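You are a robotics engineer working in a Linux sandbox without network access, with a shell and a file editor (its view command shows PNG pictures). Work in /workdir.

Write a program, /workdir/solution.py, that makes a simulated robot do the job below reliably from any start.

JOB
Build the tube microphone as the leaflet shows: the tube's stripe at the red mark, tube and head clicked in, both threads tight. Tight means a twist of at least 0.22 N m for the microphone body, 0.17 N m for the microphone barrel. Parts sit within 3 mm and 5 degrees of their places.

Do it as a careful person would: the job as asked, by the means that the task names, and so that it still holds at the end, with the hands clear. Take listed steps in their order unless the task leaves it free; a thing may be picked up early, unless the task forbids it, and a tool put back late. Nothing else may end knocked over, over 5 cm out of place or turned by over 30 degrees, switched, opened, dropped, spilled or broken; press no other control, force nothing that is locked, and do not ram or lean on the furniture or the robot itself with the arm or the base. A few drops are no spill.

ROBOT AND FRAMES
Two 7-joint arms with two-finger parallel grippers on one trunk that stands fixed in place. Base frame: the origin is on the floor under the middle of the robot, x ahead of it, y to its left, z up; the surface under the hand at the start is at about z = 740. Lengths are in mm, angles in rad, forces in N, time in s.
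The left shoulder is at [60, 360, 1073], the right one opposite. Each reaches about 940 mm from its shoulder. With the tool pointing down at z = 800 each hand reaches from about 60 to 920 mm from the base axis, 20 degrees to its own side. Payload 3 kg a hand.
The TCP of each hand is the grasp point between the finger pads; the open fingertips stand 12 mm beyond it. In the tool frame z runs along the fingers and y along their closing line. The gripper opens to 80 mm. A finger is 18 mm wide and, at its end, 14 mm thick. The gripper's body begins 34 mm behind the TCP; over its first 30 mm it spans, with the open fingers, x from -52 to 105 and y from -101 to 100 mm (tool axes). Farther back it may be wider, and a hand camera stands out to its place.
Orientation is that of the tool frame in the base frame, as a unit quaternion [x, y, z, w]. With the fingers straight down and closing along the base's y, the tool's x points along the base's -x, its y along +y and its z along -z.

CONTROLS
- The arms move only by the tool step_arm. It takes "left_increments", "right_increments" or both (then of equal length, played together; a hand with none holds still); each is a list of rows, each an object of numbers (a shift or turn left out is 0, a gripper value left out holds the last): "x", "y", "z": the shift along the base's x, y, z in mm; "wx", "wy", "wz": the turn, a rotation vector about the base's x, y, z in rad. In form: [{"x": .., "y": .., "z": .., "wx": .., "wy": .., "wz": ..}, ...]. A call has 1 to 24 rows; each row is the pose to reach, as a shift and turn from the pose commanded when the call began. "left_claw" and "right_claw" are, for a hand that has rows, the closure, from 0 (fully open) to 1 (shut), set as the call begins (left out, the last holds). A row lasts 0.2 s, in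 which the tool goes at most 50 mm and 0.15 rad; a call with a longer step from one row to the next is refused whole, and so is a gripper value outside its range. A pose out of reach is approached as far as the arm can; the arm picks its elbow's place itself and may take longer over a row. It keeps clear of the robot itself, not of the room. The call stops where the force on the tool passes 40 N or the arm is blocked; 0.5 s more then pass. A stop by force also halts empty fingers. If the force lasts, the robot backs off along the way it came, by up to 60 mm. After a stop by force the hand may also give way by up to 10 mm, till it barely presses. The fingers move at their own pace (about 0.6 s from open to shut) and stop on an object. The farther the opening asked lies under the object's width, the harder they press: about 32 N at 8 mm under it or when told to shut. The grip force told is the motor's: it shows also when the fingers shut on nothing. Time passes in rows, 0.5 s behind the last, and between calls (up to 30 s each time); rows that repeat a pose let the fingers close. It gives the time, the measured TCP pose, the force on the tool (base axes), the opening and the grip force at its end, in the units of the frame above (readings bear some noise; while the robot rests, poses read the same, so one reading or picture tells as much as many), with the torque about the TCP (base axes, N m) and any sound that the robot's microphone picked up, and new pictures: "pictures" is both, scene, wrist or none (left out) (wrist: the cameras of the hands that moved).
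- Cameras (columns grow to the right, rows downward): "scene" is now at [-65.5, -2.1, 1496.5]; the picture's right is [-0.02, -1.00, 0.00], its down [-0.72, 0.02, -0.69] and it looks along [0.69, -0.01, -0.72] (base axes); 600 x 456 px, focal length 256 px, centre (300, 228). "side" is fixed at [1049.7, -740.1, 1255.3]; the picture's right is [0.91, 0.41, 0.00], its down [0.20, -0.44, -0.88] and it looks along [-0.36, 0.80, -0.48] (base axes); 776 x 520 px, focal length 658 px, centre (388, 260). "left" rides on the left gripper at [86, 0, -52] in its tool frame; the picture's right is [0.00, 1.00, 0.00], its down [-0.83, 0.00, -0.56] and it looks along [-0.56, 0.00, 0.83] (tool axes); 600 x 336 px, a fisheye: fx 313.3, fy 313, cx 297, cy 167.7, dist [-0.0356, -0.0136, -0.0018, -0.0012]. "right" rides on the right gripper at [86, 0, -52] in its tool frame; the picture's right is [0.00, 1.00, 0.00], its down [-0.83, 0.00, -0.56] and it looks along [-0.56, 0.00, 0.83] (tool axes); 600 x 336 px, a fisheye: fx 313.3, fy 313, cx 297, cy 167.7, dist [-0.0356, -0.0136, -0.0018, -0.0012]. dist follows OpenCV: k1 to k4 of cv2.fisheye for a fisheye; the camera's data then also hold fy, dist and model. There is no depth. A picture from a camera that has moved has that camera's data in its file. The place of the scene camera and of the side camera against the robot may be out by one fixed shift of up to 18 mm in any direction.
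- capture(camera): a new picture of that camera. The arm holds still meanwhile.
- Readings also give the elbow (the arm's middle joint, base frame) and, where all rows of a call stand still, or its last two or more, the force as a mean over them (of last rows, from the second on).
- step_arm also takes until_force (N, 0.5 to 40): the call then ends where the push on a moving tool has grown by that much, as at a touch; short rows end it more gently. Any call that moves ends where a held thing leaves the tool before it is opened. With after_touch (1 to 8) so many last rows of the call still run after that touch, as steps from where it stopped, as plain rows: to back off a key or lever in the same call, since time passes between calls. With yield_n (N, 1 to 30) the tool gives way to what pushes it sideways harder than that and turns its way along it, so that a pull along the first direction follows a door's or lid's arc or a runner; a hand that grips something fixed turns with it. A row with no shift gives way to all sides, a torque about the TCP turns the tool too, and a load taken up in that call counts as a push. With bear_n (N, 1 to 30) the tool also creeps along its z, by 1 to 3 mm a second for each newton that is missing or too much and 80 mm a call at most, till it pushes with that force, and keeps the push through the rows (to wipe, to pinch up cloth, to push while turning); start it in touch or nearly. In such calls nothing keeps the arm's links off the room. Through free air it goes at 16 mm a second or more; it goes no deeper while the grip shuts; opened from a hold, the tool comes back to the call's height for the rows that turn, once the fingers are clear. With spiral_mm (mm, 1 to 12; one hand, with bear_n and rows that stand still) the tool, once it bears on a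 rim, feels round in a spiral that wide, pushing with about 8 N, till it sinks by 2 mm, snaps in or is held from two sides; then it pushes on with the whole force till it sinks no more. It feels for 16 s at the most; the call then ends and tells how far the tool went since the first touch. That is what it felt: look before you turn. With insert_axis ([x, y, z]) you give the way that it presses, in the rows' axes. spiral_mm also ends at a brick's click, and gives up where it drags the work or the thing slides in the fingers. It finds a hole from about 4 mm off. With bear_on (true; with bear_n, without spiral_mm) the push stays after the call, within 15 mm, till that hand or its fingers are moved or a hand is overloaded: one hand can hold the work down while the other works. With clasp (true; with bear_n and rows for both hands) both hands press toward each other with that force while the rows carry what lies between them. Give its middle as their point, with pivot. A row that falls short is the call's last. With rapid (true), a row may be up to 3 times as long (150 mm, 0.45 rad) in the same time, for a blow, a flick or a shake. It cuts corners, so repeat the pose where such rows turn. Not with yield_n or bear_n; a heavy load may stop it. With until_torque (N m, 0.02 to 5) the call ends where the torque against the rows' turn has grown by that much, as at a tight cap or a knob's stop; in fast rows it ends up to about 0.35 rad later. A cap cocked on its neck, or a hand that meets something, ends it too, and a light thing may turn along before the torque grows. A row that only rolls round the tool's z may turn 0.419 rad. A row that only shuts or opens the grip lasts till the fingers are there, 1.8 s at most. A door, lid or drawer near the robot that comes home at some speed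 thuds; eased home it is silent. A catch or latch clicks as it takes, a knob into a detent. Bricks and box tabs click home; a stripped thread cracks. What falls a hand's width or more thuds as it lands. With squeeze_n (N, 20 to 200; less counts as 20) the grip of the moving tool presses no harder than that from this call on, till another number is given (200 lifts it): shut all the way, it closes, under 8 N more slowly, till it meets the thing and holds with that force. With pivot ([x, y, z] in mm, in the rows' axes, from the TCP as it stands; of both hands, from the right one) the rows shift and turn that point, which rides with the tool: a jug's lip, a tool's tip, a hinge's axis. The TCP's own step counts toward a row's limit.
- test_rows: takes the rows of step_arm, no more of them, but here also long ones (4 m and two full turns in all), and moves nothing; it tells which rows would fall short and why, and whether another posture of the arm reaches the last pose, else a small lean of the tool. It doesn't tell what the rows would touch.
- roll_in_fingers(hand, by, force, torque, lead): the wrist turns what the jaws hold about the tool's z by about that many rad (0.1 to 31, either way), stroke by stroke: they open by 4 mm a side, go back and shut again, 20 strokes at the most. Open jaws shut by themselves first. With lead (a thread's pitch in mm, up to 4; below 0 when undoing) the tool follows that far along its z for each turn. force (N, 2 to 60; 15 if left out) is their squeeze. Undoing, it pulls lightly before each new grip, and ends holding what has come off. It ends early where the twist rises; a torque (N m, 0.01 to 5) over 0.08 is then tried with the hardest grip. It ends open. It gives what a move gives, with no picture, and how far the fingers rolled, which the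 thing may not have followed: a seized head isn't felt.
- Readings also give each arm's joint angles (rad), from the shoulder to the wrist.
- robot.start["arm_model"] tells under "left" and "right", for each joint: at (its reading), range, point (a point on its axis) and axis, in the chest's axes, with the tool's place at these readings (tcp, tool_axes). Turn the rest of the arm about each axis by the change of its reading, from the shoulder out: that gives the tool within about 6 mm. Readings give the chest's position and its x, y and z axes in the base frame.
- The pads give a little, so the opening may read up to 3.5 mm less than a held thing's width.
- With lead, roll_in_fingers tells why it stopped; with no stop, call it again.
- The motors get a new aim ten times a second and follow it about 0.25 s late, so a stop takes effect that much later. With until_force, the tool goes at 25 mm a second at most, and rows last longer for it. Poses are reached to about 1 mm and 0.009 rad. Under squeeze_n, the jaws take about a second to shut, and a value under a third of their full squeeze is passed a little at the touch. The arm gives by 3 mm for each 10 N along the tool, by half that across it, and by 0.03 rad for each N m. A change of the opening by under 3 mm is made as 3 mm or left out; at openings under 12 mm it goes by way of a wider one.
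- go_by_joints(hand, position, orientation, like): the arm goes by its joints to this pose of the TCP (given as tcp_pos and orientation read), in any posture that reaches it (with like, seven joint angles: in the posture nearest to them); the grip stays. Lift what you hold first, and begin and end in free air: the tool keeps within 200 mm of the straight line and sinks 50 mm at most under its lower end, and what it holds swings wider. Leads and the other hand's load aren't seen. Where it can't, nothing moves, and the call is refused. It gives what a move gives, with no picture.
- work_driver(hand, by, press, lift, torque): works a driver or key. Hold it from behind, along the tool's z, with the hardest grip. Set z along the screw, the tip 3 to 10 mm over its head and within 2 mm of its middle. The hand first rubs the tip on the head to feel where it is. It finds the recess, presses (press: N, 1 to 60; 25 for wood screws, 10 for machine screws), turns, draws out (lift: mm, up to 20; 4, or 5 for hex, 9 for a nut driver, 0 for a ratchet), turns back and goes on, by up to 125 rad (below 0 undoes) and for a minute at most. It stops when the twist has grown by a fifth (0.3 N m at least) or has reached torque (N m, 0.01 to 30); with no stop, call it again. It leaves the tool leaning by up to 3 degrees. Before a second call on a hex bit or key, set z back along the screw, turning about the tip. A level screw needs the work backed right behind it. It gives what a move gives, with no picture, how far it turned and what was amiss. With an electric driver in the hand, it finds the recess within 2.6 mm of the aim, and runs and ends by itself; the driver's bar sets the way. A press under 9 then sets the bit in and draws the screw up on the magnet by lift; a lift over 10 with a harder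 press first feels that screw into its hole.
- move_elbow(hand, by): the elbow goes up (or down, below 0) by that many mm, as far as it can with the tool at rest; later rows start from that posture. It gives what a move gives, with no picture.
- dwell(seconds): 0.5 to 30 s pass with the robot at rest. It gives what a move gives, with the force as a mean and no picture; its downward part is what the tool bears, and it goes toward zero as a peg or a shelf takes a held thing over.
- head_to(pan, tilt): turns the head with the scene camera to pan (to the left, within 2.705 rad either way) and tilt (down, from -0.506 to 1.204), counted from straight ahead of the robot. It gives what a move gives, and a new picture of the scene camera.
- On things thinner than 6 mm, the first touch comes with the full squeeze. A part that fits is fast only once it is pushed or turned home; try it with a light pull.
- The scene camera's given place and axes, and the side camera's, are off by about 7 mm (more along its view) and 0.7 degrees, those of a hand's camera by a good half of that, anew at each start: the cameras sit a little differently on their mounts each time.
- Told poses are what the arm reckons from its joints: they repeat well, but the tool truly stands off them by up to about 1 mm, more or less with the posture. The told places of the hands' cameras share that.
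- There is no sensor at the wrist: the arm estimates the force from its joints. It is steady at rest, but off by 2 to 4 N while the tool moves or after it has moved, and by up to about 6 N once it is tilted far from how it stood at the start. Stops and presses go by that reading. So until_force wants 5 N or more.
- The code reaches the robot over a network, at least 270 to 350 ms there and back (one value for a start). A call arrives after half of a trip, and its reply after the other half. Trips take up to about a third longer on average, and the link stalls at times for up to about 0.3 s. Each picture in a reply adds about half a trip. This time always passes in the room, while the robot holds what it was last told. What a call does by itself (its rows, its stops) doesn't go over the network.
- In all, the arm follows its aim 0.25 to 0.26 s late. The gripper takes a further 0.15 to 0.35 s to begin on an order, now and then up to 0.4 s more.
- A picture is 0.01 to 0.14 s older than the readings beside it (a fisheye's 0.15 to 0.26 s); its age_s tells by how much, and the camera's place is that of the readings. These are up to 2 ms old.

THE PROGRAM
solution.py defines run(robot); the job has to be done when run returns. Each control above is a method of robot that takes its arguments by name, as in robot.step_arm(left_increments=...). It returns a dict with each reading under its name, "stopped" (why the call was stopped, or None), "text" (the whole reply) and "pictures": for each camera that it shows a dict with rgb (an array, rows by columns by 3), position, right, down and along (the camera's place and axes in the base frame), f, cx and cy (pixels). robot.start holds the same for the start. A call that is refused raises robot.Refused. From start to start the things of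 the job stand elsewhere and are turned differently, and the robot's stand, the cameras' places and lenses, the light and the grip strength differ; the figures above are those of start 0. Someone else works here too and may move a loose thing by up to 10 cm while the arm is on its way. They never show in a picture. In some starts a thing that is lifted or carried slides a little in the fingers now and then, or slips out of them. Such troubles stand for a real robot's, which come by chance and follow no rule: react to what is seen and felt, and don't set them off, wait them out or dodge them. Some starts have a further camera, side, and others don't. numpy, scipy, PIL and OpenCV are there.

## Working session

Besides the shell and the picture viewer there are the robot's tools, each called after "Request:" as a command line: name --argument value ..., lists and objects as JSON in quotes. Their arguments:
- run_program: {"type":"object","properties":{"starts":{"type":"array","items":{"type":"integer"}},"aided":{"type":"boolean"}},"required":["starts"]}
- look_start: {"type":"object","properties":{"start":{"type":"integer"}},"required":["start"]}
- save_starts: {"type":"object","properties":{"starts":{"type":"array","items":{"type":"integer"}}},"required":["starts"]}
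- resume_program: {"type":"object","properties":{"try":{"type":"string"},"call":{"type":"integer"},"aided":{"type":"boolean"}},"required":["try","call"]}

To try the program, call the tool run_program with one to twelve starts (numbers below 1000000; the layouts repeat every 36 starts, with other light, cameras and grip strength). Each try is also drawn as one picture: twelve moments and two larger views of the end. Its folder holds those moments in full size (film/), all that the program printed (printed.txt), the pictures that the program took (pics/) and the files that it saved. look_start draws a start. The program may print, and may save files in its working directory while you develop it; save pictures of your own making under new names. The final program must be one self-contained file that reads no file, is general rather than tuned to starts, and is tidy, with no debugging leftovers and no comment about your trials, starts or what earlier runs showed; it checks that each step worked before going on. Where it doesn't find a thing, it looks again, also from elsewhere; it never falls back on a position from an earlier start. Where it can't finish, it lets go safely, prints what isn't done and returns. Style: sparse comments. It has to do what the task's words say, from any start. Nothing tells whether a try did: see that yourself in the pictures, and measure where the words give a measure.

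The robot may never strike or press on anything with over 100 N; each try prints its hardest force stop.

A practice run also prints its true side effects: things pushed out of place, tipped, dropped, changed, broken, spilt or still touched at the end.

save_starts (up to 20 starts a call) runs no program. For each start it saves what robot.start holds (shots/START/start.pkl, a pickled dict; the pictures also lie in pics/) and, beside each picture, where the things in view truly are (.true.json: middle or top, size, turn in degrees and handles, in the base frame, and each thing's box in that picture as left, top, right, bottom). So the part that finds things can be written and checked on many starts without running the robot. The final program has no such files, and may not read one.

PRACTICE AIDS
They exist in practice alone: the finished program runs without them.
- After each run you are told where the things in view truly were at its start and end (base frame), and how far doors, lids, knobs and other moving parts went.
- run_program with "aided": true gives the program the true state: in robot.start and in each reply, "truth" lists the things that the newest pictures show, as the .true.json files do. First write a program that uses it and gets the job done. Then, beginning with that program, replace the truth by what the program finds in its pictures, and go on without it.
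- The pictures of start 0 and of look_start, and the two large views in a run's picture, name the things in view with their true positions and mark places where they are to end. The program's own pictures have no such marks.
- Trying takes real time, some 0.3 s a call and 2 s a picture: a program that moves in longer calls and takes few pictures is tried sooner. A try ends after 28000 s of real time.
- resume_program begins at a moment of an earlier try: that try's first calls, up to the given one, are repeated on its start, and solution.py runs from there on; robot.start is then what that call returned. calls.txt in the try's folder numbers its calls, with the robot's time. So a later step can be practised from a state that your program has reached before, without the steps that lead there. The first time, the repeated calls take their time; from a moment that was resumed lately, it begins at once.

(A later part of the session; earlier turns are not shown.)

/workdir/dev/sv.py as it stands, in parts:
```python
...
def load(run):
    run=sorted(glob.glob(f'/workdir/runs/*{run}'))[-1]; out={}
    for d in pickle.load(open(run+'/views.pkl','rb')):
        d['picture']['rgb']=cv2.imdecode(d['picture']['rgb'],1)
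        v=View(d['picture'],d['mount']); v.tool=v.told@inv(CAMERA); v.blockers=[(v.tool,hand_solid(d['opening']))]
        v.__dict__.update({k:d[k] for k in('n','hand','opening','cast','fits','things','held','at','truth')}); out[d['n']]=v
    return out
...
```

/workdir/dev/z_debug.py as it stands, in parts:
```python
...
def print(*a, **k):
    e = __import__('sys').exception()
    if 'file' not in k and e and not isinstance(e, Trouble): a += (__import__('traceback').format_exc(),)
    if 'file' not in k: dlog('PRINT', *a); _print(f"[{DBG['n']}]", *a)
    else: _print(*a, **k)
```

```bash
cd /workdir/dev; python3 - <<'E'
import pickle,numpy as np
R=pickle.load(open('/tmp/w1.pkl','rb'))+pickle.load(open('/tmp/w2.pkl','rb'))
print(len(R))
import collections
G=collections.defaultdict(list)
for r in R: G[r['name'],r['kind'],bool(r['end'])].append(r)
for k,v in sorted(G.items()):
    s=np.array([r['s'] for r in v]); e=np.array([r['e'][0] for r in v])
    print(k,len(v),'share pct',np.percentile(s,[1,5,25,50]).round(2),'n<.55',(s<.55).sum(),'err',np.percentile(e,[50,90,99]).round(1), 't',np.mean([r['t'] for r in v if 't' in r] or [0]).round(1))
print()
for r in R:
    if 's2' in r and r['s2']>r['s']+0.08:
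        print(r['run'],r['n'],r['name'],r['kind'],r['end'],round(r['s'],2),r['e'],'prior',r['prior'],'->',round(r['s2'],2),r['e2'])
E
```

```text
3480
('barrel', 'other', False) 156 share pct [0.53 0.57 0.61 0.64] n<.55 6 err [1.3 2.3 8.3] t 2.7
('barrel', 'other', True) 79 share pct [0.54 0.6  0.7  0.74] n<.55 2 err [ 1.1  1.8 16.4] t 4.0
('barrel', 'own', False) 85 share pct [0.38 0.43 0.65 0.7 ] n<.55 11 err [1.7 3.5 7.1] t 2.0
('barrel', 'own', True) 313 share pct [0.57 0.62 0.71 0.75] n<.55 2 err [ 1.3  2.3 17.4] t 1.9
('body', 'own', False) 18 share pct [0.37 0.53 0.73 0.76] n<.55 1 err [1.4 1.9 3.3] t 2.0
('body', 'own', True) 246 share pct [0.66 0.83 0.89 0.92] n<.55 1 err [1.  1.6 2.2] t 1.7
('head', 'other', False) 158 share pct [0.36 0.58 0.67 0.73] n<.55 8 err [ 1.3  2.4 39.5] t 1.8
('head', 'other', True) 92 share pct [0.29 0.33 0.66 0.74] n<.55 17 err [ 1.4 19.6 21. ] t 1.9
('head', 'own', False) 107 share pct [0.41 0.48 0.62 0.7 ] n<.55 15 err [2.  2.9 3.8] t 1.0
('head', 'own', True) 317 share pct [0.28 0.49 0.69 0.76] n<.55 17 err [ 1.5  2.5 23.8] t 1.5
('shield', 'other', False) 10 share pct [0.44 0.46 0.65 0.67] n<.55 2 err [3.4 4.9 6.3] t 2.8
('shield', 'own', False) 6 share pct [0.45 0.45 0.47 0.49] n<.55 4 err [3.5 4.8 4.9] t 2.5
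('shield', 'own', True) 229 share pct [0.43 0.58 0.71 0.77] n<.55 10 err [ 1.3  2.2 11.8] t 2.3
('tube', 'other', False) 171 share pct [0.36 0.47 0.7  0.76] n<.55 12 err [ 1.4  2.9 33.8] t 1.0
('tube', 'other', True) 789 share pct [0.57 0.61 0.7  0.76] n<.55 3 err [1.8 2.8 3.5] t 1.5
('tube', 'own', False) 105 share pct [0.   0.34 0.53 0.62] n<.55 29 err [ 1.7  3.3 42.3] t 0.9
('tube', 'own', True) 339 share pct [0.36 0.46 0.57 0.64] n<.55 58 err [1.8 3.4 4.5] t 1.1
('washer', 'own', True) 260 share pct [0.54 0.64 0.7  0.74] n<.55 3 err [1.2 1.9 5.7] t 0.9

040_start217 156 tube own False 0.52 (1.7, 1) prior (1.8, 1) -> 0.7 (2.6, 12)
040_start217 171 tube own True 0.56 (0.4, -1) prior (0.9, -1) -> 0.89 (3.2, 4)
040_start217 196 tube own True 0.57 (0.7, 0) prior (1.5, 0) -> 0.84 (2.6, 4)
040_start217 198 tube own True 0.56 (1.2, 0) prior (1.2, 0) -> 0.85 (2.7, 4)
040_start217 373 shield own True 0.54 (1.1, 0) prior (1.4, 0) -> 0.64 (15.1, 11)
040_start217 375 shield own True 0.51 (0.9, -1) prior (0.7, -1) -> 0.62 (14.8, 10)
040_start217 377 shield own True 0.54 (1.2, 0) prior (1.0, 0) -> 0.66 (14.7, 11)
040_start219 332 barrel own True 0.57 (2.8, 0) prior (1.6, 0) -> 0.68 (2.7, 0)
040_start220 158 tube other False 0.56 (1.0, -1) prior (1.9, 0) -> 0.69 (6.3, 1)
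040_start220 586 head own False 0.41 (1.5, 8) prior (1.9, 8) -> 0.79 (1.0, 0)
040_start220 633 head own False 0.48 (2.2, -4) prior (1.2, -4) -> 0.72 (3.0, 0)
040_start225 213 tube own False 0.59 (1.9, -1) prior (1.5, -1) -> 0.67 (7.4, 3)
040_start225 329 barrel own False 0.43 (5.3, -4) prior (3.3, -4) -> 0.88 (1.0, 2)
040_start231 306 tube own False 0.0 (2.0, -1) prior (2.0, -1) -> 1.0 (9.9, -11)
040_start231 335 tube own False 0.6 (3.2, 0) prior (1.4, 0) -> 0.69 (3.0, -2)
040_start231 503 head own False 0.5 (3.4, 0) prior (3.1, 0) -> 0.68 (4.1, 6)
040_start231 590 shield own True 0.59 (0.7, 0) prior (0.7, 0) -> 0.7 (6.5, 0)
040_start232 164 tube own False 0.56 (0.9, -3) prior (2.1, -3) -> 0.73 (0.9, 0)
040_start232 208 tube own True 0.57 (1.5, 0) prior (2.2, 0) -> 0.68 (1.7, 2)
040_start232 275 tube own False 0.51 (1.7, 0) prior (1.0, 0) -> 0.7 (1.2, -3)
040_start232 328 tube other True 0.57 (1.1, -1) prior (1.2, -1) -> 0.68 (3.1, 0)
040_start232 407 tube own True 0.55 (1.1, 0) prior (2.3, 0) -> 0.69 (2.1, 5)
040_start232 435 tube own True 0.59 (1.8, 0) prior (2.4, 0) -> 0.8 (4.1, 5)
040_start232 492 tube own False 0.5 (3.8, -4) prior (2.6, -4) -> 0.66 (1.5, 2)
040_start232 495 tube other False 0.35 (3.4, -3) prior (4.1, -4) -> 0.68 (5.2, -2)
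040_start232 531 tube own True 0.56 (1.5, -1) prior (2.7, -1) -> 0.76 (1.9, 3)
040_start232 574 tube own True 0.56 (2.2, 0) prior (1.1, 0) -> 0.7 (1.8, 2)
040_start232 588 tube own True 0.49 (0.7, 0) prior (2.1, 0) -> 0.68 (1.5, -4)
040_start232 631 tube own True 0.56 (0.8, 0) prior (1.7, 0) -> 0.73 (2.8, 4)
040_start232 636 tube other True 0.58 (2.1, 0) prior (1.6, 0) -> 0.69 (3.4, -1)
040_start236 171 tube own False 0.57 (1.5, 0) prior (2.5, 0) -> 0.71 (7.7, 3)
040_start236 185 tube own True 0.54 (2.8, -1) prior (1.3, -1) -> 0.73 (0.6, 3)
040_start240 151 tube own False 0.59 (1.1, 0) prior (0.9, 0) -> 0.71 (3.3, -2)
040_start240 163 tube own True 0.34 (1.9, -1) prior (1.5, -1) -> 0.68 (3.0, 3)
040_start240 173 tube other True 0.58 (0.7, -1) prior (1.6, -1) -> 0.74 (4.4, 1)
040_start240 191 tube own True 0.39 (2.0, -1) prior (2.0, -1) -> 0.7 (1.8, 4)
040_start240 193 tube own True 0.43 (2.3, -1) prior (2.3, -1) -> 0.76 (3.1, 4)
040_start240 195 tube own True 0.58 (1.6, 0) prior (2.3, 0) -> 0.77 (2.4, 2)
040_start242 180 tube other True 0.59 (1.7, 1) prior (0.6, 1) -> 0.67 (4.7, 1)
040_start242 199 tube own True 0.58 (2.3, 0) prior (0.7, 0) -> 0.85 (4.3, 4)
040_start242 201 tube own True 0.56 (2.6, -1) prior (1.8, -1) -> 0.88 (1.2, 0)
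040_start242 245 barrel own False 0.38 (1.1, -1) prior (1.2, -1) -> 0.57 (3.0, -5)
040_start246 464 tube own False 0.0 (1.4, -3) prior (1.4, -3) -> 0.69 (11.3, -14)
040_start246 503 tube own True 0.52 (2.1, 1) prior (2.1, 1) -> 0.67 (1.9, 3)
040_start246 528 tube own True 0.55 (1.2, 0) prior (1.9, 0) -> 0.84 (2.7, 4)
041_start254 154 tube own False 0.44 (38.3, -66) prior (30.4, -66) -> 0.67 (36.1, -59)
041_start254 157 tube other False 0.33 (35.1, -65) prior (38.3, -66) -> 0.67 (26.6, -53)
041_start254 169 tube own False 0.34 (42.5, -66) prior (38.9, -66) -> 0.63 (36.4, -57)
041_start254 172 tube other False 0.45 (33.2, -64) prior (38.9, -66) -> 0.58 (32.0, -69)
041_start254 174 tube other False 0.37 (39.9, -66) prior (38.9, -66) -> 0.64 (30.2, -50)
041_start254 183 tube own False 0.34 (42.7, -67) prior (39.1, -67) -> 0.62 (37.1, -61)
041_start254 211 tube own False 0.46 (3.6, 0) prior (1.5, 0) -> 0.68 (3.4, -4)
041_start254 246 tube own True 0.59 (1.0, 0) prior (1.2, 0) -> 0.9 (4.5, 4)
041_start254 313 barrel own False 0.54 (4.9, -4) prior (2.7, -4) -> 0.95 (1.6, 1)
041_start257 128 tube own True 0.58 (1.1, 1) prior (2.5, 1) -> 0.75 (2.3, 4)
041_start257 219 barrel other False 0.58 (0.5, 1) prior (2.1, 0) -> 0.68 (0.8, 1)
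041_start258 151 tube own True 0.5 (2.5, -1) prior (2.8, -1) -> 0.86 (0.6, 2)
041_start258 153 tube own True 0.42 (1.1, 0) prior (1.7, 0) -> 0.78 (1.3, 3)
041_start258 155 tube own True 0.52 (0.3, 0) prior (1.1, 0) -> 0.81 (1.6, 3)
041_start258 203 barrel own False 0.49 (3.8, -3) prior (3.0, -3) -> 0.73 (1.3, 0)
041_start258 270 head own False 0.52 (3.1, -3) prior (1.5, -3) -> 0.75 (2.8, 0)
041_start259 115 tube own False 0.49 (3.0, -2) prior (2.2, -2) -> 0.68 (5.9, 2)
041_start259 156 tube own True 0.55 (2.3, -1) prior (1.5, -1) -> 0.78 (1.3, 1)
041_start259 158 tube own True 0.55 (1.0, -1) prior (1.6, -1) -> 0.86 (0.8, 2)
041_start259 160 tube own True 0.45 (1.8, 0) prior (1.6, 0) -> 0.84 (1.2, 3)
041_start259 264 barrel own True 0.58 (2.3, 1) prior (1.4, 1) -> 0.7 (0.9, -1)
041_start260 114 tube own False 0.57 (1.9, -4) prior (2.0, -4) -> 0.74 (8.0, 3)
041_start260 127 tube own True 0.6 (1.7, -2) prior (0.7, -2) -> 0.69 (2.4, 4)
041_start260 152 tube own True 0.53 (1.9, 0) prior (2.1, 0) -> 0.78 (1.1, 2)
041_start260 154 tube own True 0.51 (2.2, 0) prior (2.0, 0) -> 0.84 (0.3, 3)
041_start260 156 tube own True 0.52 (0.9, 0) prior (1.8, 0) -> 0.89 (0.5, 3)
041_start260 211 barrel own False 0.38 (4.1, -4) prior (3.6, -4) -> 0.7 (2.1, 0)
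041_start260 282 head own False 0.49 (2.0, -4) prior (1.4, -4) -> 0.75 (3.1, -2)
041_start260 287 head other False 0.34 (2.0, -4) prior (2.0, -4) -> 0.66 (2.4, 2)
041_start260 296 head own True 0.5 (1.4, -1) prior (1.7, -1) -> 0.64 (1.6, 0)
041_start260 304 head own True 0.59 (1.4, -1) prior (1.3, -1) -> 0.76 (3.0, 1)
041_start262 150 tube other True 0.59 (3.2, -1) prior (1.5, 2) -> 0.67 (3.8, -2)
041_start263 128 tube own True 0.5 (1.0, 0) prior (2.2, 0) -> 0.77 (2.2, 4)
041_start265 151 tube own True 0.48 (2.7, 0) prior (3.1, 0) -> 0.91 (1.7, 1)
041_start265 153 tube own True 0.42 (2.8, 0) prior (2.3, 0) -> 0.85 (1.2, 2)
041_start265 155 tube own True 0.54 (5.3, 0) prior (3.3, 0) -> 0.84 (11.8, 17)
041_start265 268 head own False 0.47 (3.5, -3) prior (2.5, -3) -> 0.73 (3.9, 0)
041_start266 146 tube own True 0.56 (1.5, 1) prior (1.4, 1) -> 0.68 (2.6, -4)
041_start270 130 tube other False 0.47 (1.8, -1) prior (1.2, 0) -> 0.67 (9.0, 14)
041_start270 164 tube own True 0.55 (2.2, -1) prior (2.5, -1) -> 0.91 (0.3, 1)
041_start270 166 tube own True 0.53 (2.1, 0) prior (2.0, 0) -> 0.84 (0.8, 3)
041_start270 168 tube own True 0.44 (0.9, -1) prior (1.6, -1) -> 0.81 (0.5, 2)
043_start232 280 barrel other False 0.3 (14.1, -92) prior (15.3, -90) -> 0.58 (18.3, -90)
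043_start240 227 tube other False 0.5 (1.4, 0) prior (1.7, 0) -> 0.8 (6.0, -3)
043_start240 237 tube other False 0.56 (4.4, 23) prior (2.7, 23) -> 0.72 (0.9, 6)
043_start240 265 tube own False 0.52 (2.3, 0) prior (1.4, 0) -> 0.73 (4.2, -3)
043_start240 560 head own False 0.53 (2.2, 0) prior (1.2, 0) -> 0.77 (4.3, -3)
043_start248 240 tube other False 0.55 (1.3, -1) prior (1.4, 0) -> 0.84 (5.4, 17)
043_start248 248 tube own False 0.43 (5.0, 23) prior (3.9, 23) -> 0.65 (2.7, 6)
043_start248 252 tube other False 0.37 (8.1, 24) prior (5.0, 23) -> 0.71 (4.1, 7)
043_start248 258 tube own False 0.34 (12.0, 44) prior (10.1, 44) -> 0.59 (8.0, 29)
043_start248 262 tube other False 0.41 (11.4, 45) prior (10.1, 44) -> 0.53 (9.6, 47)
043_start248 340 tube own True 0.55 (1.6, 0) prior (1.6, 0) -> 0.81 (2.0, 3)
043_start248 342 tube own True 0.56 (1.3, 0) prior (1.7, 0) -> 0.73 (2.1, 2)
043_start268 169 tube own False 0.48 (2.1, -1) prior (0.7, -1) -> 0.69 (2.7, -3)
043_start268 182 tube own True 0.57 (2.1, -2) prior (1.5, -2) -> 0.74 (3.6, 3)
043_start268 450 shield own False 0.5 (2.5, 0) prior (2.0, 0) -> 0.75 (2.1, 5)
043_start276 193 tube own False 0.53 (1.2, -1) prior (1.2, -1) -> 0.72 (4.0, -4)
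043_start277 310 head own False 0.59 (2.2, -1) prior (2.3, -1) -> 0.73 (4.5, 1)
043_start279 170 tube own True 0.51 (0.9, -1) prior (2.6, -1) -> 0.74 (6.3, 6)
043_start279 196 tube own True 0.57 (1.3, -1) prior (1.5, -1) -> 0.82 (0.6, 3)
043_start279 200 tube own True 0.56 (2.4, -1) prior (2.0, -1) -> 0.81 (3.3, 4)
043_start279 318 head own False 0.59 (2.8, -1) prior (1.6, -1) -> 0.7 (2.4, -1)
043_start280 169 tube own True 0.57 (1.8, -1) prior (1.8, -1) -> 0.9 (0.8, 3)
043_start284 283 tube own True 0.6 (4.8, -1) prior (4.6, -1) -> 0.85 (1.2, 2)
043_start284 501 shield own True 0.42 (1.1, 0) prior (1.4, 0) -> 0.6 (14.9, 11)
043_start284 503 shield own True 0.43 (1.6, 0) prior (1.4, 0) -> 0.6 (14.7, 11)
043_start284 505 shield own True 0.49 (1.3, 0) prior (1.5, 0) -> 0.58 (8.9, 0)
043_start286 139 tube own False 0.55 (1.4, 0) prior (1.0, 0) -> 0.67 (1.2, -1)
043_start286 162 tube own False 0.54 (1.5, -2) prior (1.8, -2) -> 0.69 (2.7, -4)
043_start286 190 tube other True 0.59 (1.8, 0) prior (2.0, -2) -> 0.7 (2.1, 1)
043_start286 192 tube other True 0.59 (2.4, -1) prior (1.6, -1) -> 0.74 (2.4, 0)
043_start286 202 tube own True 0.58 (1.6, -1) prior (2.1, -1) -> 0.86 (1.7, 2)
043_start286 206 tube own True 0.46 (1.8, -1) prior (2.2, -1) -> 0.82 (1.9, 2)
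044_start285 441 body own False 0.33 (3.6, 0) prior (3.3, 0) -> 0.45 (3.7, -10)
046_start288 317 head own False 0.55 (2.4, 0) prior (1.8, 0) -> 0.7 (4.1, 5)
046_start289 195 tube own True 0.58 (2.0, -1) prior (1.3, -1) -> 0.82 (3.6, 4)
046_start289 260 barrel own False 0.39 (5.3, -4) prior (2.8, -4) -> 0.83 (0.6, 2)
046_start289 264 barrel other False 0.52 (1.2, 0) prior (5.9, -4) -> 0.7 (4.2, 1)
046_start289 266 barrel other False 0.59 (1.7, 0) prior (5.9, -4) -> 0.68 (3.0, 1)
046_start290 116 tube own False 0.59 (3.3, 0) prior (2.1, 0) -> 0.76 (2.5, -3)
046_start290 128 tube own True 0.5 (0.6, 1) prior (3.1, 1) -> 0.77 (3.0, 4)
046_start290 280 head own False 0.41 (3.0, -4) prior (2.3, -4) -> 0.75 (1.7, 0)
046_start291 330 body own False 0.57 (2.0, 1) prior (2.2, 1) -> 0.7 (1.8, -1)
046_start293 134 tube other True 0.57 (1.2, -3) prior (2.3, -3) -> 0.82 (3.8, 1)
046_start293 151 tube own True 0.47 (2.1, 0) prior (2.8, 0) -> 0.77 (2.2, 2)
046_start294 148 tube own True 0.57 (1.9, 0) prior (0.9, 0) -> 0.81 (3.0, 4)
046_start294 187 tube own True 0.51 (3.6, 0) prior (3.0, 0) -> 0.8 (12.8, 18)
046_start294 189 tube own True 0.51 (4.5, 0) prior (4.3, 0) -> 0.81 (6.7, 5)
046_start294 191 tube own True 0.57 (3.3, 0) prior (3.8, 0) -> 0.73 (5.9, 5)
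046_start294 405 shield own True 0.36 (13.0, -1) prior (14.7, -1) -> 0.47 (8.4, 4)
046_start294 407 shield own True 0.32 (12.7, 0) prior (13.0, 0) -> 0.52 (20.0, 2)
046_start294 412 shield own True 0.49 (11.4, -1) prior (11.9, -1) -> 0.58 (11.3, 0)
046_start294 499 shield own False 0.45 (4.2, -6) prior (5.1, -6) -> 0.76 (11.3, 0)
046_start294 507 shield other False 0.44 (6.5, -4) prior (4.4, -6) -> 0.76 (1.5, 0)
046_start294 509 shield other False 0.49 (4.7, -3) prior (4.4, -6) -> 0.77 (1.2, 0)
046_start294 542 shield own False 0.48 (4.9, 1) prior (4.0, 1) -> 0.76 (8.6, 1)
046_start295 157 tube own True 0.5 (2.3, 0) prior (1.9, 0) -> 0.87 (0.5, 3)
046_start295 159 tube own True 0.55 (1.7, 0) prior (1.7, 0) -> 0.96 (0.4, 3)
046_start295 161 tube own True 0.59 (1.7, 0) prior (1.7, 0) -> 0.87 (0.3, 2)
046_start295 258 barrel other False 0.57 (1.4, 0) prior (1.2, 0) -> 0.65 (2.2, 0)
046_start296 165 tube own True 0.57 (1.5, -2) prior (1.8, -2) -> 0.8 (6.3, 4)
046_start296 190 tube own True 0.47 (3.0, 0) prior (2.4, 0) -> 0.74 (13.0, 2)
046_start296 192 tube own True 0.56 (4.1, -1) prior (3.3, -1) -> 0.76 (13.0, 16)
046_start296 194 tube own True 0.55 (3.1, -1) prior (3.3, -1) -> 0.82 (0.8, 2)
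046_start298 61 washer own True 0.48 (1.7, -8) prior (1.0, -8) -> 0.76 (3.8, 1)
046_start298 63 washer own True 0.47 (1.7, -7) prior (1.6, -7) -> 0.76 (3.8, 1)
046_start298 65 washer own True 0.5 (2.0, -8) prior (2.0, -8) -> 0.73 (3.2, 1)
046_start298 152 tube other False 0.46 (1.0, 1) prior (2.1, 0) -> 0.72 (6.6, 2)
046_start298 161 tube own True 0.48 (0.6, 0) prior (0.5, 0) -> 0.72 (8.2, 6)
046_start298 188 tube own True 0.59 (2.2, 0) prior (1.8, 0) -> 0.86 (0.9, 3)
046_start299 120 tube own False 0.53 (2.6, -4) prior (1.6, -4) -> 0.7 (1.0, 0)
046_start299 133 tube own True 0.59 (1.1, -2) prior (2.9, -2) -> 0.7 (1.6, -4)
046_start299 142 tube other True 0.57 (1.7, -1) prior (1.2, -1) -> 0.68 (4.5, 1)
046_start299 146 tube other True 0.58 (1.0, -2) prior (1.6, -2) -> 0.67 (0.7, 0)
046_start299 159 tube own True 0.4 (2.1, -1) prior (1.8, -1) -> 0.75 (1.3, 3)
046_start299 161 tube own True 0.47 (3.9, 0) prior (2.0, 0) -> 0.71 (0.5, 3)
046_start299 163 tube own True 0.49 (4.4, -1) prior (4.3, -1) -> 0.72 (0.9, 2)
046_start299 358 head own False 0.51 (2.6, -5) prior (1.5, -5) -> 0.69 (1.6, 2)
046_start299 365 head other False 0.43 (3.3, -4) prior (2.6, -5) -> 0.77 (3.8, 0)
046_start299 367 head other False 0.6 (1.9, -1) prior (2.6, -5) -> 0.69 (3.0, 0)
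046_start299 376 head other True 0.53 (0.3, 0) prior (1.6, 0) -> 0.62 (1.2, 0)
055_start312 244 tube own False 0.43 (1.1, 0) prior (1.5, 0) -> 0.55 (1.6, 1)
055_start312 309 tube own True 0.58 (2.8, 0) prior (2.4, 0) -> 0.82 (1.5, 2)
055_start312 518 head own False 0.58 (1.8, -1) prior (1.5, -1) -> 0.69 (5.3, 5)
055_start313 164 tube own False 0.59 (1.9, -1) prior (1.1, -1) -> 0.76 (2.5, -3)
055_start313 177 tube own True 0.57 (2.4, 0) prior (1.3, 0) -> 0.9 (8.1, 4)
055_start313 282 barrel own False 0.55 (3.4, -2) prior (1.9, -2) -> 0.75 (0.6, 1)
055_start313 378 head other False 0.39 (2.1, -2) prior (2.8, -2) -> 0.81 (2.3, 0)
055_start314 151 tube own False 0.5 (1.7, 0) prior (1.4, 0) -> 0.71 (2.3, 10)
055_start314 169 tube other True 0.55 (1.7, -1) prior (2.1, -1) -> 0.76 (2.5, 0)
055_start314 171 tube other True 0.57 (2.0, -2) prior (2.1, -2) -> 0.73 (3.4, -1)
055_start314 238 barrel own False 0.48 (1.1, 0) prior (0.7, 0) -> 0.66 (2.4, -5)
055_start315 159 tube own True 0.52 (1.7, -2) prior (1.5, -2) -> 0.74 (0.9, 2)
055_start315 185 tube own True 0.59 (2.0, -1) prior (2.4, -1) -> 0.77 (2.6, 1)
055_start316 122 tube own False 0.58 (1.6, 0) prior (0.6, 0) -> 0.71 (3.4, -3)
055_start316 163 tube own True 0.58 (2.0, -1) prior (2.4, -1) -> 0.87 (2.6, 2)
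055_start317 252 tube own True 0.45 (2.5, 0) prior (2.0, 0) -> 0.76 (1.5, 2)
055_start317 254 tube own True 0.49 (2.9, 0) prior (2.5, 0) -> 0.7 (2.8, 5)
055_start317 256 tube own True 0.5 (5.1, 0) prior (3.6, 0) -> 0.75 (3.9, 5)
055_start318 346 tube other True 0.6 (1.8, 0) prior (1.7, 0) -> 0.7 (3.3, 0)
055_start319 152 tube other True 0.55 (1.8, 0) prior (2.4, 0) -> 0.76 (3.4, 0)
055_start320 181 tube own False 0.55 (0.7, 0) prior (0.8, 0) -> 0.73 (2.4, 0)
055_start320 222 tube own True 0.59 (2.1, -2) prior (0.6, -2) -> 0.81 (3.5, 3)
055_start320 369 head own False 0.41 (1.3, 1) prior (1.2, 1) -> 0.59 (1.1, -1)
055_start320 422 head own True 0.59 (1.5, -1) prior (2.4, -1) -> 0.81 (2.9, 1)
055_start320 424 head own True 0.6 (1.6, 0) prior (1.4, 0) -> 0.78 (1.2, 0)
057_start303 198 body own True 0.42 (7.9, 0) prior (13.0, 0) -> 0.83 (1.5, 0)
057_start303 235 tube own False 0.0 (1.8, 0) prior (1.8, 0) -> 0.4 (17.8, -10)
057_start303 428 head own False 0.5 (2.6, 0) prior (2.4, 0) -> 0.69 (3.0, 2)
057_start303 460 head own False 0.6 (1.4, 0) prior (0.7, 0) -> 0.7 (1.9, 0)
057_start322 41 washer own True 0.58 (1.2, -1) prior (1.2, -1) -> 0.73 (10.8, 2)
057_start322 111 tube own False 0.57 (3.0, 0) prior (1.3, 0) -> 0.79 (1.2, 0)
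057_start322 135 tube own False 0.44 (2.1, 0) prior (2.2, 0) -> 0.68 (3.5, -3)
057_start322 149 tube own True 0.55 (1.7, 1) prior (1.3, 1) -> 0.71 (3.8, 4)
057_start322 174 tube own True 0.55 (1.0, 0) prior (1.4, 0) -> 0.87 (4.4, 5)
057_start322 176 tube own True 0.56 (1.9, -1) prior (1.3, -1) -> 0.85 (2.7, 3)
057_start322 295 head own False 0.5 (1.4, 1) prior (2.3, 1) -> 0.61 (2.3, -1)
057_start324 148 tube other False 0.57 (3.2, -1) prior (3.3, 0) -> 0.85 (3.4, -5)
057_start324 251 barrel other False 0.54 (0.8, 0) prior (1.8, 0) -> 0.65 (2.3, 0)
057_start324 308 head own False 0.58 (4.3, 0) prior (2.9, 0) -> 0.69 (2.9, 5)
057_start325 194 tube own True 0.58 (1.4, 0) prior (0.4, 0) -> 0.93 (4.1, 5)
057_start325 264 barrel other False 0.54 (2.3, 0) prior (0.8, 0) -> 0.67 (3.5, 0)
057_start328 239 tube own True 0.58 (4.1, -1) prior (4.0, -1) -> 0.87 (3.0, 2)
057_start328 403 head own False 0.54 (3.8, -4) prior (2.3, -4) -> 0.71 (3.5, 0)
057_start328 409 head other False 0.52 (6.4, -4) prior (3.8, -4) -> 0.87 (0.4, 0)
057_start328 418 head own True 0.45 (1.4, -1) prior (1.0, -1) -> 0.79 (2.8, 1)
057_start328 420 head other True 0.57 (0.8, 0) prior (0.4, 0) -> 0.66 (1.5, 0)
057_start329 184 tube other True 0.58 (1.9, -1) prior (2.5, -2) -> 0.69 (1.0, -1)
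057_start329 207 tube own True 0.49 (2.4, -1) prior (2.7, -1) -> 0.85 (1.5, 2)
057_start329 209 tube own True 0.41 (3.0, -1) prior (3.0, -1) -> 0.84 (2.2, 3)
057_start329 211 tube own True 0.46 (2.9, -1) prior (2.6, -1) -> 0.75 (13.7, 1)
057_start329 410 head own False 0.57 (1.9, -4) prior (1.6, -4) -> 0.8 (0.4, -1)
057_start329 416 head other False 0.59 (0.7, -1) prior (1.9, -4) -> 0.68 (1.5, -2)
057_start330 148 tube own True 0.46 (1.1, 0) prior (2.0, 0) -> 0.84 (2.2, 3)
057_start330 150 tube own True 0.34 (1.2, 0) prior (1.2, 0) -> 0.79 (3.3, 3)
057_start330 152 tube own True 0.31 (1.2, 0) prior (1.2, 0) -> 0.82 (2.5, 3)
057_start339 233 tube own False 0.0 (1.6, 0) prior (1.6, 0) -> 0.5 (10.2, 2)
057_start339 262 tube own False 0.46 (1.8, 0) prior (1.0, 0) -> 0.62 (2.3, 2)
057_start339 268 tube other False 0.46 (1.9, 1) prior (1.8, 0) -> 0.82 (3.6, 14)
057_start339 277 tube own True 0.58 (2.5, -2) prior (1.2, -2) -> 0.72 (7.8, 5)
057_start339 292 tube other True 0.57 (2.5, -1) prior (2.7, -1) -> 0.66 (1.3, 0)
057_start5 132 tube own True 0.49 (0.8, 1) prior (1.9, 1) -> 0.68 (0.9, 4)
057_start5 350 head own False 0.58 (2.3, -3) prior (2.4, -3) -> 0.75 (2.6, 0)
058_start331 157 tube own True 0.55 (0.7, 0) prior (1.0, 0) -> 0.94 (1.4, 3)
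058_start332 171 tube own False 0.56 (3.2, -1) prior (1.1, -1) -> 0.72 (3.9, 15)
058_start332 184 tube own True 0.46 (1.6, -3) prior (2.2, -3) -> 0.8 (7.2, 4)
058_start332 194 tube other True 0.57 (2.0, -1) prior (2.7, -2) -> 0.76 (4.0, 1)
058_start332 212 tube own True 0.58 (2.6, 0) prior (2.7, 0) -> 0.85 (1.6, 3)
058_start333 227 tube own True 0.56 (2.8, 0) prior (2.8, 0) -> 0.86 (0.6, 1)
058_start334 132 tube own True 0.5 (1.4, -2) prior (0.7, -2) -> 0.74 (2.3, 2)
058_start334 159 tube own True 0.49 (2.3, -1) prior (2.1, -1) -> 0.77 (1.6, 1)
058_start334 161 tube own True 0.35 (2.1, -1) prior (2.2, -1) -> 0.75 (13.1, 0)
058_start334 163 tube own True 0.56 (3.1, -1) prior (2.2, -1) -> 0.76 (13.2, 0)
058_start334 222 barrel own False 0.53 (3.9, -2) prior (2.6, -2) -> 0.79 (0.9, 2)
058_start335 140 tube own False 0.37 (2.6, -2) prior (2.0, -2) -> 0.67 (3.6, -3)
058_start335 158 tube other True 0.57 (2.7, 0) prior (1.9, 1) -> 0.66 (2.9, 0)
058_start335 235 barrel own False 0.58 (3.3, -2) prior (2.2, -2) -> 0.89 (0.8, 2)
058_start336 136 tube own True 0.53 (2.3, -1) prior (1.0, -1) -> 0.71 (1.4, 3)
058_start336 160 tube own True 0.59 (1.1, -1) prior (2.2, -1) -> 0.85 (1.4, 3)
058_start336 162 tube own True 0.59 (0.7, 0) prior (0.4, 0) -> 0.83 (0.5, 2)
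058_start336 299 head own False 0.39 (2.2, -4) prior (1.7, -4) -> 0.81 (1.5, -1)
058_start336 304 head other False 0.46 (6.1, -9) prior (2.2, -4) -> 0.63 (1.9, -2)
058_start336 313 head own True 0.44 (8.1, -10) prior (6.5, -10) -> 0.7 (2.8, -1)
058_start336 315 head other True 0.34 (6.4, -1) prior (7.9, -1) -> 0.57 (3.0, 0)
058_start336 324 head own True 0.41 (11.5, -5) prior (7.7, -5) -> 0.74 (2.8, 0)
058_start336 326 head own True 0.44 (13.3, -5) prior (12.2, -5) -> 0.75 (2.1, 1)
058_start336 328 head own True 0.45 (13.2, -5) prior (12.8, -5) -> 0.69 (2.9, 1)
058_start336 340 head own True 0.3 (21.4, 4) prior (20.1, 4) -> 0.47 (4.8, -2)
058_start336 345 head other True 0.29 (18.5, -1) prior (21.3, -1) -> 0.64 (1.2, -1)
058_start336 352 head own True 0.31 (24.3, -5) prior (21.4, -5) -> 0.44 (7.8, 3)
058_start336 354 head own True 0.32 (23.9, -5) prior (21.2, -5) -> 0.45 (7.0, 3)
058_start336 356 head own True 0.28 (21.1, -5) prior (21.6, -5) -> 0.43 (15.6, 13)
058_start336 366 head own True 0.29 (22.1, 5) prior (21.0, 5) -> 0.47 (25.0, 9)
058_start336 371 head other True 0.28 (19.3, 7) prior (21.0, 6) -> 0.48 (5.2, 1)
058_start336 373 head other True 0.39 (20.2, 5) prior (21.0, 6) -> 0.48 (5.4, 0)
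058_start336 408 head own True 0.26 (22.9, 6) prior (21.1, 6) -> 0.41 (25.9, 9)
058_start336 412 head other True 0.33 (19.9, 8) prior (21.1, 6) -> 0.43 (5.6, 0)
058_start336 414 head other True 0.35 (20.3, 7) prior (21.1, 6) -> 0.5 (5.3, 1)
058_start336 428 head own True 0.25 (21.9, 5) prior (21.0, 5) -> 0.4 (28.7, 5)
058_start336 434 head other True 0.33 (19.2, 7) prior (21.0, 5) -> 0.51 (6.3, 0)
058_start336 446 head own True 0.27 (23.1, 6) prior (20.7, 6) -> 0.41 (25.5, 12)
058_start336 449 head other True 0.33 (19.8, 7) prior (20.7, 6) -> 0.52 (4.3, 0)
058_start336 451 head other True 0.36 (18.1, 6) prior (20.7, 6) -> 0.46 (3.8, 2)
058_start336 467 head other True 0.34 (21.5, 7) prior (22.0, 6) -> 0.47 (6.1, -2)
058_start336 480 head own True 0.28 (24.6, 6) prior (21.6, 6) -> 0.39 (29.1, 9)
058_start336 483 head other True 0.33 (19.6, 7) prior (21.6, 6) -> 0.43 (19.5, 29)
058_start336 501 head other True 0.31 (19.6, 6) prior (20.9, 5) -> 0.43 (16.6, 2)
058_start336 503 head other True 0.38 (19.8, 5) prior (20.9, 5) -> 0.46 (6.0, -1)
058_start337 122 tube own True 0.45 (1.9, -3) prior (1.0, -3) -> 0.85 (6.5, 4)
058_start337 148 tube own True 0.54 (3.5, -2) prior (3.2, -2) -> 0.79 (4.1, 3)
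058_start337 150 tube own True 0.6 (3.9, -1) prior (2.6, -1) -> 0.76 (4.5, 3)
058_start337 152 tube own True 0.54 (4.0, -1) prior (4.1, -1) -> 0.74 (2.0, 1)
058_start338 155 tube own False 0.57 (1.6, -1) prior (0.7, -1) -> 0.74 (3.3, -3)
058_start338 196 tube own True 0.53 (1.3, -1) prior (1.2, -1) -> 0.82 (2.1, 1)
058_start338 198 tube own True 0.59 (1.7, -1) prior (1.4, -1) -> 0.86 (2.1, 3)
058_start338 200 tube own True 0.6 (0.9, 0) prior (1.2, 0) -> 0.87 (2.5, 3)
058_start340 163 tube own False 0.5 (4.1, -1) prior (2.9, -1) -> 0.67 (1.6, -1)
058_start340 176 tube own True 0.5 (2.1, 0) prior (2.8, 0) -> 0.72 (2.2, 3)
058_start340 190 tube other True 0.59 (1.2, 0) prior (2.6, 0) -> 0.77 (3.2, 0)
058_start340 404 shield own False 0.46 (2.2, 0) prior (1.0, 0) -> 0.71 (1.8, 5)
058_start341 55 washer own True 0.59 (1.6, -1) prior (1.5, -1) -> 0.76 (4.8, 14)
058_start341 125 tube own False 0.49 (4.2, -3) prior (2.9, -3) -> 0.62 (8.0, -4)
058_start341 141 tube other True 0.57 (2.2, 1) prior (3.5, 2) -> 0.74 (3.3, 0)
058_start341 145 tube other True 0.58 (0.7, -1) prior (2.1, -2) -> 0.7 (4.1, 0)
058_start341 155 tube other True 0.53 (2.2, 1) prior (2.8, 2) -> 0.65 (3.4, 0)
058_start341 157 tube other True 0.5 (2.8, 1) prior (3.1, 3) -> 0.67 (2.8, -1)
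058_start341 165 tube own True 0.55 (0.8, -1) prior (1.2, -1) -> 0.76 (4.7, 3)
058_start341 169 tube own True 0.54 (0.8, -1) prior (0.6, -1) -> 0.79 (1.7, 1)
058_start342 139 tube own False 0.59 (1.6, 0) prior (0.4, 0) -> 0.71 (1.9, -3)
058_start342 275 barrel own False 0.47 (5.5, -4) prior (3.4, -4) -> 0.94 (1.7, 1)
058_start343 245 barrel own False 0.44 (2.0, -1) prior (0.8, -1) -> 0.58 (6.1, -11)
058_start343 344 head own False 0.56 (1.9, -1) prior (1.2, -1) -> 0.68 (2.6, 5)
058_start343 348 head other False 0.55 (1.6, 0) prior (1.9, -1) -> 0.72 (1.7, 0)
```

```bash
cd /workdir/dev; cat k_build.py
```

```text
# ---------------------------------------------------------------- building

# How far above its seat a part may stand once it has entered, before it is pushed or screwed home.
ENTERED = {"washer": 4, "body": 8.5, "tube": 6.5, "ring": 9, "barrel": 9, "head": 8, "shield": 4}
CLICKS = ("tube", "head")
# Where the fingertips can press on a part: its top, and their opening.
TOPS = {"washer": (14, 20), "tube": (58, 0), "ring": (12, 31), "head": (24.6, 0), "shield": (220, 0)}
RING_DROP = 30  # pinched, the ring is oval and would jam on the glass; let go this high, it slides down by itself
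TWIST = {"body": 0.35, "barrel": 0.27}
DEGREES = np.radians(np.arange(360))
AROUND = np.c_[np.cos(DEGREES), np.sin(DEGREES), 0 * DEGREES]


def peak(profile):
    """Angle and height of the highest narrow peak in a profile round a circle."""
    best = sum(np.roll(profile, k) for k in range(-3, 4)).argmax()
    near = np.arange(-12, 13)
    values = np.roll(profile, -best)[near]
    weights = np.maximum(values - values.max() / 2, 1e-9)
    return np.radians(best + weights @ near / weights.sum()), values.max()


def wall(view, T, radius, low, high):
    """Pixels round a cylinder's wall, by degree and height, and how squarely each degree faces the camera."""
    points = put(T, radius * AROUND[:, None] + np.linspace(low, high, 11)[:, None] * Z)
    return view.project(points), (unit(view.eye - points[:, 5]) * (AROUND @ T[:3, :3].T)).sum(1)


def ring_at(view, T):
    view.cast = light_at(view, T[:3, 3])
    pixels, facing = wall(view, T, 19.5, 2, 10)
    return sample(likeness(view, "red"), pixels[facing > facing.max() - 0.3]).mean() > 0.38


def base_profile(view, T):
    """Paleness round the tube's base, masked where it is turned away, and the degree that faces the camera."""
    pixels, facing = wall(view, T, 16.4, 3, 13)
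    pale = np.percentile(sample(view.logs, pixels)[..., 1:].mean(-1), 25, axis=1)
    return np.ma.array(pale - np.median(pale[facing > 0.4]), mask=facing <= 0.4), facing.argmax()


def stripe_in(profiles, fronts):
    """The stripe is a narrow pale band that turns with the tube, while glints stay put. Its two edges place it."""
    profiles = np.ma.array(profiles)
    smooth = np.mean([np.roll(profiles.data, k, 1) for k in range(-2, 3)], axis=0)
    bands = np.ma.array(smooth - (np.roll(smooth, 12, 1) + np.roll(smooth, -12, 1)) / 2, mask=profiles.mask)
    glints = np.ma.median(np.ma.array([np.roll(band, -front) for band, front in zip(bands, fronts)]), 0)
    turning = (bands - np.ma.array([np.roll(glints, front) for front in fronts])).mean(0).filled(0)
    near, pale = abs(wrap(DEGREES - DEGREES[turning.argmax()])) < 0.15, np.ma.exp(profiles)
    rise = (np.roll(pale, -1, 1) - np.roll(pale, 1, 1)).filled(0).sum(0)
    return peak((np.roll(rise, 6) - np.roll(rise, -6)) * near)[0], turning.max()


class Builder(Planner):
    def set_on(self, hand):
        """Lines the held part up over its seat, and lowers it till it has entered."""
        name, grip = self.held[hand]
        entry = SEATS[name][2]
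        yaws = {"tube": (0,), "shield": (0, np.pi)}.get(name, YAWS)
        goal = lambda yaw, lift: moved(self.seat(name) @ spin(Z, yaw) @ inv(self.held[hand][1]), lift * Z)
        self.park(OTHER[hand])
        paths = [[goal(yaw, lift) for lift in (entry + 30, entry, 0)] for yaw in yaws]
        scores, postures = self.plan(hand, paths, self.widths[hand] + PLAY, skip=(name,))
        if scores.max() == -np.inf:
            raise Trouble(f"the {hand} arm can't set the {name} on")
        best = np.argmax(scores - (name in THREADS) * 0.1 * abs(postures[:, 6] - self.arms[hand].middle))
        yaw = yaws[best]
        self.travel(hand, postures[best])
        for lift in (entry + 12, entry + 5, entry + 5):
            view = self.check_load(hand)
            self.sight_work(view, [(view.tool @ self.held[hand][1], SHAPES[name])])
            self.glide(hand, goal(yaw, lift), 40)
        self.step(hand, goal(yaw, RING_DROP if name == "ring" else -2), 15, until_force=7)
        highest = RING_DROP + 4 if name == "ring" else ENTERED[name]
        if name != "ring":
            self.feel_in(hand, goal(yaw, -2), highest)
        if self.height(hand) > highest or name == "barrel" and not self.snapped:
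            self.glide(hand, goal(yaw, entry + 20), 30)
            raise Trouble(f"the {name} doesn't go on")

    def feel_in(self, hand, goal, highest):
        """Goes on with a part that has touched early: straight down if it only grazed, else round its rim."""
        for _ in range(2):
            if self.height(hand) > highest:
                self.step(hand, goal, 8, until_force=10)
        if self.height(hand) > highest:
            self.step(hand, self.at[hand], rest=2, bear_n=10, spiral_mm=3, insert_axis=[0, 0, -1])

    def height(self, hand):
        """How far the held part is above its seat."""
        name, grip = self.held[hand]
        return (self.told(hand) @ grip)[2, 3] - self.seat(name)[2, 3]

    def click_in(self, hand, name):
        for force, speed in ((24, 4), (31, 4), (37, 4), (40, 15)):
            if not self.snapped:
                self.step(hand, moved(self.at[hand], -(ENTERED[name] + 0.3 * force) * Z), speed, until_force=force)
        if not self.snapped:
            self.glide(hand, moved(self.at[hand], 35 * Z), 30)
            raise Trouble(f"the {name} doesn't click in")

    def tamp(self, name):
        """Presses a part that has entered home with the fingertips. Tells which hand did it."""
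        top, opening = TOPS[name]
        goal = lambda yaw, lift: self.seat(name) @ grasp(top + 12 + lift, yaw)
        paths = [[goal(yaw, lift) for lift in (ENTERED[name] + 50, 3)] for yaw in YAWS]
        hand = max(self.empty_hands(), key=lambda hand: self.plan(hand, paths, opening, skip=(OTHER[hand], name))[0].max())
        self.park(OTHER[hand])
        self.jaws(hand, opening)
        yaw = YAWS[self.go(hand, paths, skip=(name,))]
        self.sight_work(self.look(hand))
        self.glide(hand, goal(yaw, ENTERED[name] + 8))
        self.step(hand, goal(yaw, -5), 15, until_force=10)
        if name in CLICKS:
            self.click_in(hand, name)
        self.glide(hand, goal(yaw, 50))
        self.jaws(hand, 80)
        return hand

    def twist(self, hand):
        """Turns the tool on a little, and gives the torque about it."""
        self.step(hand, self.at[hand] @ spin(Z, 0.028), rest=1)
        return self.reading[f"{hand}_moment"][2]

    def tighten(self, hand, squeeze):
        """Tells whether a twist well over the one asked for was reached. Single readings are too noisy for that."""
        arm = self.arms[hand]
        back = min(arm.side * (self.joints(hand)[6] - arm.middle) + 1.2, 0)
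        self.glide(hand, rolled_like(shift(*self.at[hand][:3, 3]) @ DOWN, self.at[hand]) @ spin(Z, back))
        idle, twists = np.mean([self.twist(hand) for _ in range(5)]), [0] * 6
        self.jaws(hand, 0, squeeze)
        tight = False
        while not tight and len(twists) < 30:
            twists.append(self.twist(hand) - idle)
            tight = min(twists[-2:]) > 0.5 or np.mean(twists[-3:]) > 0.43 or np.mean(twists[-6:]) > 0.36
        self.jaws(hand, self.widths[hand] + PLAY)
        return tight

    def screw_on(self, hand):
        name, grip = self.held.pop(hand)
        self.things[name] = rolled_like(self.seat(name), self.at[hand] @ grip)
        for turns, squeeze in ((2.5, 25), (2.5, 25), (1, 32), (1, 200), (1, 25)):  # a harder grip shakes the reading
            stopped = self.call("roll_in_fingers", hand=hand, by=2 * np.pi * turns, force=15, torque=TWIST[name], lead=1.5)["stopped"]
            self.at[hand] = self.told(hand)
            if (stopped or turns == 1) and self.tighten(hand, squeeze):
                return
        self.let_go(hand)
        raise Trouble(f"the {name} doesn't get tight")

    def roll_range(self, hand):
        """The least and the greatest angle that the wrist has room to roll to."""
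        arm, q = self.arms[hand], self.joints(hand)
        Q = line(np.r_[q[:6], arm.low[6] + 0.15], np.r_[q[:6], arm.high[6] - 0.15], 0.1)
        blocked = Q[self.clearance(hand, Q, self.opening(hand), self.held[hand]) < 0, 6]
        return max(blocked[blocked < q[6]] + 0.1, default=Q[0, 6]), min(blocked[blocked > q[6]] - 0.1, default=Q[-1, 6])

    def inspect(self, hand):
        """Turns the held part before the other hand's camera, to learn its tilt and where the tube's stripe is."""
        if gap(*self.at.values()) > 200:
            self.face(hand)
        else:
            self.check_load(hand)
        (name, grip), now = self.held[hand], self.joints(hand)[6]
        near, far = sorted(self.roll_range(hand), key=lambda end: abs(end - now))
        views = []
        for roll in np.linspace(near, far, 9) if name == "tube" else [np.clip(far, now - np.pi / 2, now + np.pi / 2)]:
            self.swing(hand, np.r_[self.joints(hand)[:6], roll])
            views.append(self.watch(hand))
        swing = swing_in(views[::2], name, grip)
        poses = [held_in(view, name, spin(Y, swing) @ grip)[0] for view in views]
        tilts = [rotvec((inv(view.holder) @ T @ inv(grip))[:3, :3])[1] for view, T in zip(views, poses)]
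        grip = spin(Y, np.average(tilts, weights=[(view.holder[:3, 1] @ view.tool[:3, 2]) ** 2 for view in views])) @ grip
        self.held[hand] = name, grip
        if swing:
            self.makeshift = True
            raise Trouble(f"the {name} has swung in the fingers")
        if name == "tube":
            angle, strength = stripe_in(*zip(*map(base_profile, views, poses)))
            if strength < 0.42:
                raise Trouble("the tube's stripe isn't to be seen")
            self.held[hand] = name, grip @ spin(Z, angle)

    def find_mark(self, view):
        """Sets the built body's x through its red mark."""
        T, others = self.things["body"], self.known("body")
        T, _ = fit(SHAPES["body"], T, [view], (2, 2, 1, 1e-4, 1e-4, 1e-4), others=others)
        points = put(T, AROUND[:, None] * np.linspace(13, 18, 6)[:, None] + MARK_TOP * Z)
        redness = (sample(view.logs, view.project(points)) @ (1, -1, 0)).mean(1)
        angle, strength = peak(redness - np.median(redness))
        if strength < 0.2:
            raise Trouble("the body's red mark isn't to be seen")
        self.things["body"], _ = fit(SHAPES["body"], T @ spin(Z, angle), [view], (1, 1, 0.5, 1e-4, 1e-4, 0.03),
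                                     others=others)

    def stands_at(self, name, view):
        """How far above its seat the picture shows a part that isn't held; infinite if it hasn't entered."""
        self.sight_work(view)
        seat = rolled_like(self.seat(name), self.things.get(name, UPRIGHT)) if name in ROUND else self.seat(name)
        T, share = max((fit(SHAPES[name], moved(seat, lift * Z), [view], (1, 1, 1.5, 0.01, 0.01, 1e-4), others=self.known(name))
                        for lift in range(0, int(ENTERED[name]) + 1, 4)), key=second)
        height = T[2, 3] - seat[2, 3]
        there = height > -4 and (name != "ring" or ring_at(view, T))
        return height if there and self.note(name, T, share, 0.52 if name in THREADS else 0.38) else np.inf

    def fit_new(self, name):
        """Brings a part from the table to its seat. Tells which hand did it."""
        users = self.users(name) or self.users(name, 0, np.max)
        if not users:
            raise FootMoved("the foot is out of reach")
        hand = self.take(name, users)
        if name in SIDE_GRIP and name in ROUND:
            self.inspect(hand)
        self.set_on(hand)
        if name in THREADS:
            self.screw_on(hand)
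        elif name in CLICKS:
            self.click_in(hand, name)
        elif name != "ring":
            self.step(hand, moved(self.at[hand], -8 * Z), 8, until_force=10)
        self.let_go(hand)
        return hand

    def fit_again(self, name):
        """Drives home a part that has entered its seat. Tells which hand did it."""
        if name not in THREADS:
            return self.tamp(name)
        choice = self.best_grasp(name, HANDS)
        if not choice or not self.pick(name, choice):
            raise Trouble(f"no hand can take hold of the {name} again")
        self.screw_on(choice.hand)
        self.let_go(choice.hand)
        return choice.hand

    def add(self, name):
        """Takes one step of the leaflet, from wherever the part is by now."""
        if name == "barrel" and not self.snapped:  # the tube was heard to come out
            self.empty()
            self.tamp("tube")
        entered = name in self.things and gap(self.things[name], self.seat(name)) < ENTERED[name]
        view = self.look(self.fit_again(name) if entered else self.fit_new(name))
        if self.stands_at(name, view) > (ENTERED[name] if entered else 4.5):  # driven home twice, touch outweighs sight
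            raise Trouble(f"the {name} doesn't sit in its place")
        if name == "body":
            self.find_mark(view)
        if name == "barrel":
            self.snapped = False  # from here on the sounds are the head's
        if name == "shield" and not self.snapped:
            self.tamp("head")
        self.built.append(name)

    def find_work(self, *others):
        last = self.things["foot"]
        on_foot = {part: inv(last) @ self.things[part] for part in self.built}
        self.find(["foot", *others])
        foot = self.things.setdefault("foot", last)
        self.things.update({part: foot @ T for part, T in on_foot.items()})

    def on_seat(self, name):
        view = self.peer(put(self.seat(name), END_GRIP[name][0] * Z), 70)
        return self.stands_at(name, view) < np.inf

    def pluck_ring(self):
        """Feels for a ring that is cocked on the tube's top, and lifts it off. Tells whether it was there."""
        hand, (height, width) = self.users("ring", 0, np.max)[0], END_GRIP["ring"]
        places = lambda: moved(self.seat("ring"), (RING_DROP - 4) * Z) @ ROLLS
        self.things.pop("ring", None)
        self.park(OTHER[hand])
        self.jaws(hand, 60)
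        best = self.go(hand, [backed(T @ grasp(height), 70, 0) for T in places()])
        self.sight_work(self.look(hand))
        try:
            self.close_in(hand, "ring", grasp(height), width, places()[best])
        except Trouble:
            return False
        self.makeshift = True
        self.glide(hand, moved(self.at[hand], 45 * Z), 20)
        return True

    def regroup(self, name, doubt_foot):
        """Finds out where things are after a step that failed."""
        last = [*self.at.values(), *([self.things[name]] if name in self.things else [])]
        by_seat = name in SEATS and min(np.hypot(*(T - self.seat(name))[:2, 3]) for T in last) < 40
        for hand in self.empty_hands():
            path = backed(self.at[hand], 0, 50)
            if self.at[hand][2, 3] < TABLE + 150 and self.plan(hand, [path[1:]], self.opening(hand), from_here=True)[0][0] > -np.inf:
                self.glide(hand, path[1])
            if self.held:
                self.park(hand)
        if name == "foot":
            return self.find_work(*LOOSE)
        if doubt_foot:
            self.find_work()
            if name == "washer":
                self.place_foot()
        if self.held or by_seat and (self.on_seat(name) or name == "ring" and self.pluck_ring()):
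            return
        self.find(["rack", "shield"] if name == "shield" else [part for part in LOOSE if part not in self.built])
        if "tube" not in self.built:
            self.study_tube()
        if name not in self.things and not by_seat and not self.on_seat(name) and name == "ring":
            self.pluck_ring()

    def persist(self, name, action, attempts):
        """Repeats a step till it has worked. Tells whether it has."""
        trouble = None
        for attempt in range(attempts):
            self.caution, self.whim = 1.0, 0.3 if trouble else 0.0
            self.makeshift |= attempt % 3 == 2
            try:
                if trouble:
                    self.regroup(name, isinstance(trouble, FootMoved) or attempt == 3)
                action()
                return True
            except SETBACKS as caught:
                trouble = caught
                print(f"Trouble with the {name}: {trouble}.")
        return False

    def build(self):
        self.survey()
        self.persist("foot", self.place_foot, 4)
        for name in SEATS:
            if not self.persist(name, lambda: self.add(name), 8):
                raise Trouble(f"the {name} couldn't be put in place")

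    def unload(self):
        """Lowers a part that is still held till it touches, right where it is."""
        for hand in list(self.held):
            self.step(hand, moved(self.at[hand], (TABLE - self.at[hand][2, 3]) * Z), 25, until_force=8)
            self.let_go(hand)

    def withdraw(self):
        for hand in HANDS:
            self.park(hand)


def run(robot):
    job = Builder(robot)
    for action in (job.build, job.empty, job.unload, job.withdraw):
        try:
            action()
        except SETBACKS as trouble:
            print(f"Stopped: {trouble}.")
    missing = [name for name in SEATS if name not in job.built]
    print(f"Not fitted: {', '.join(missing)}." if missing else "The microphone is built.")
```

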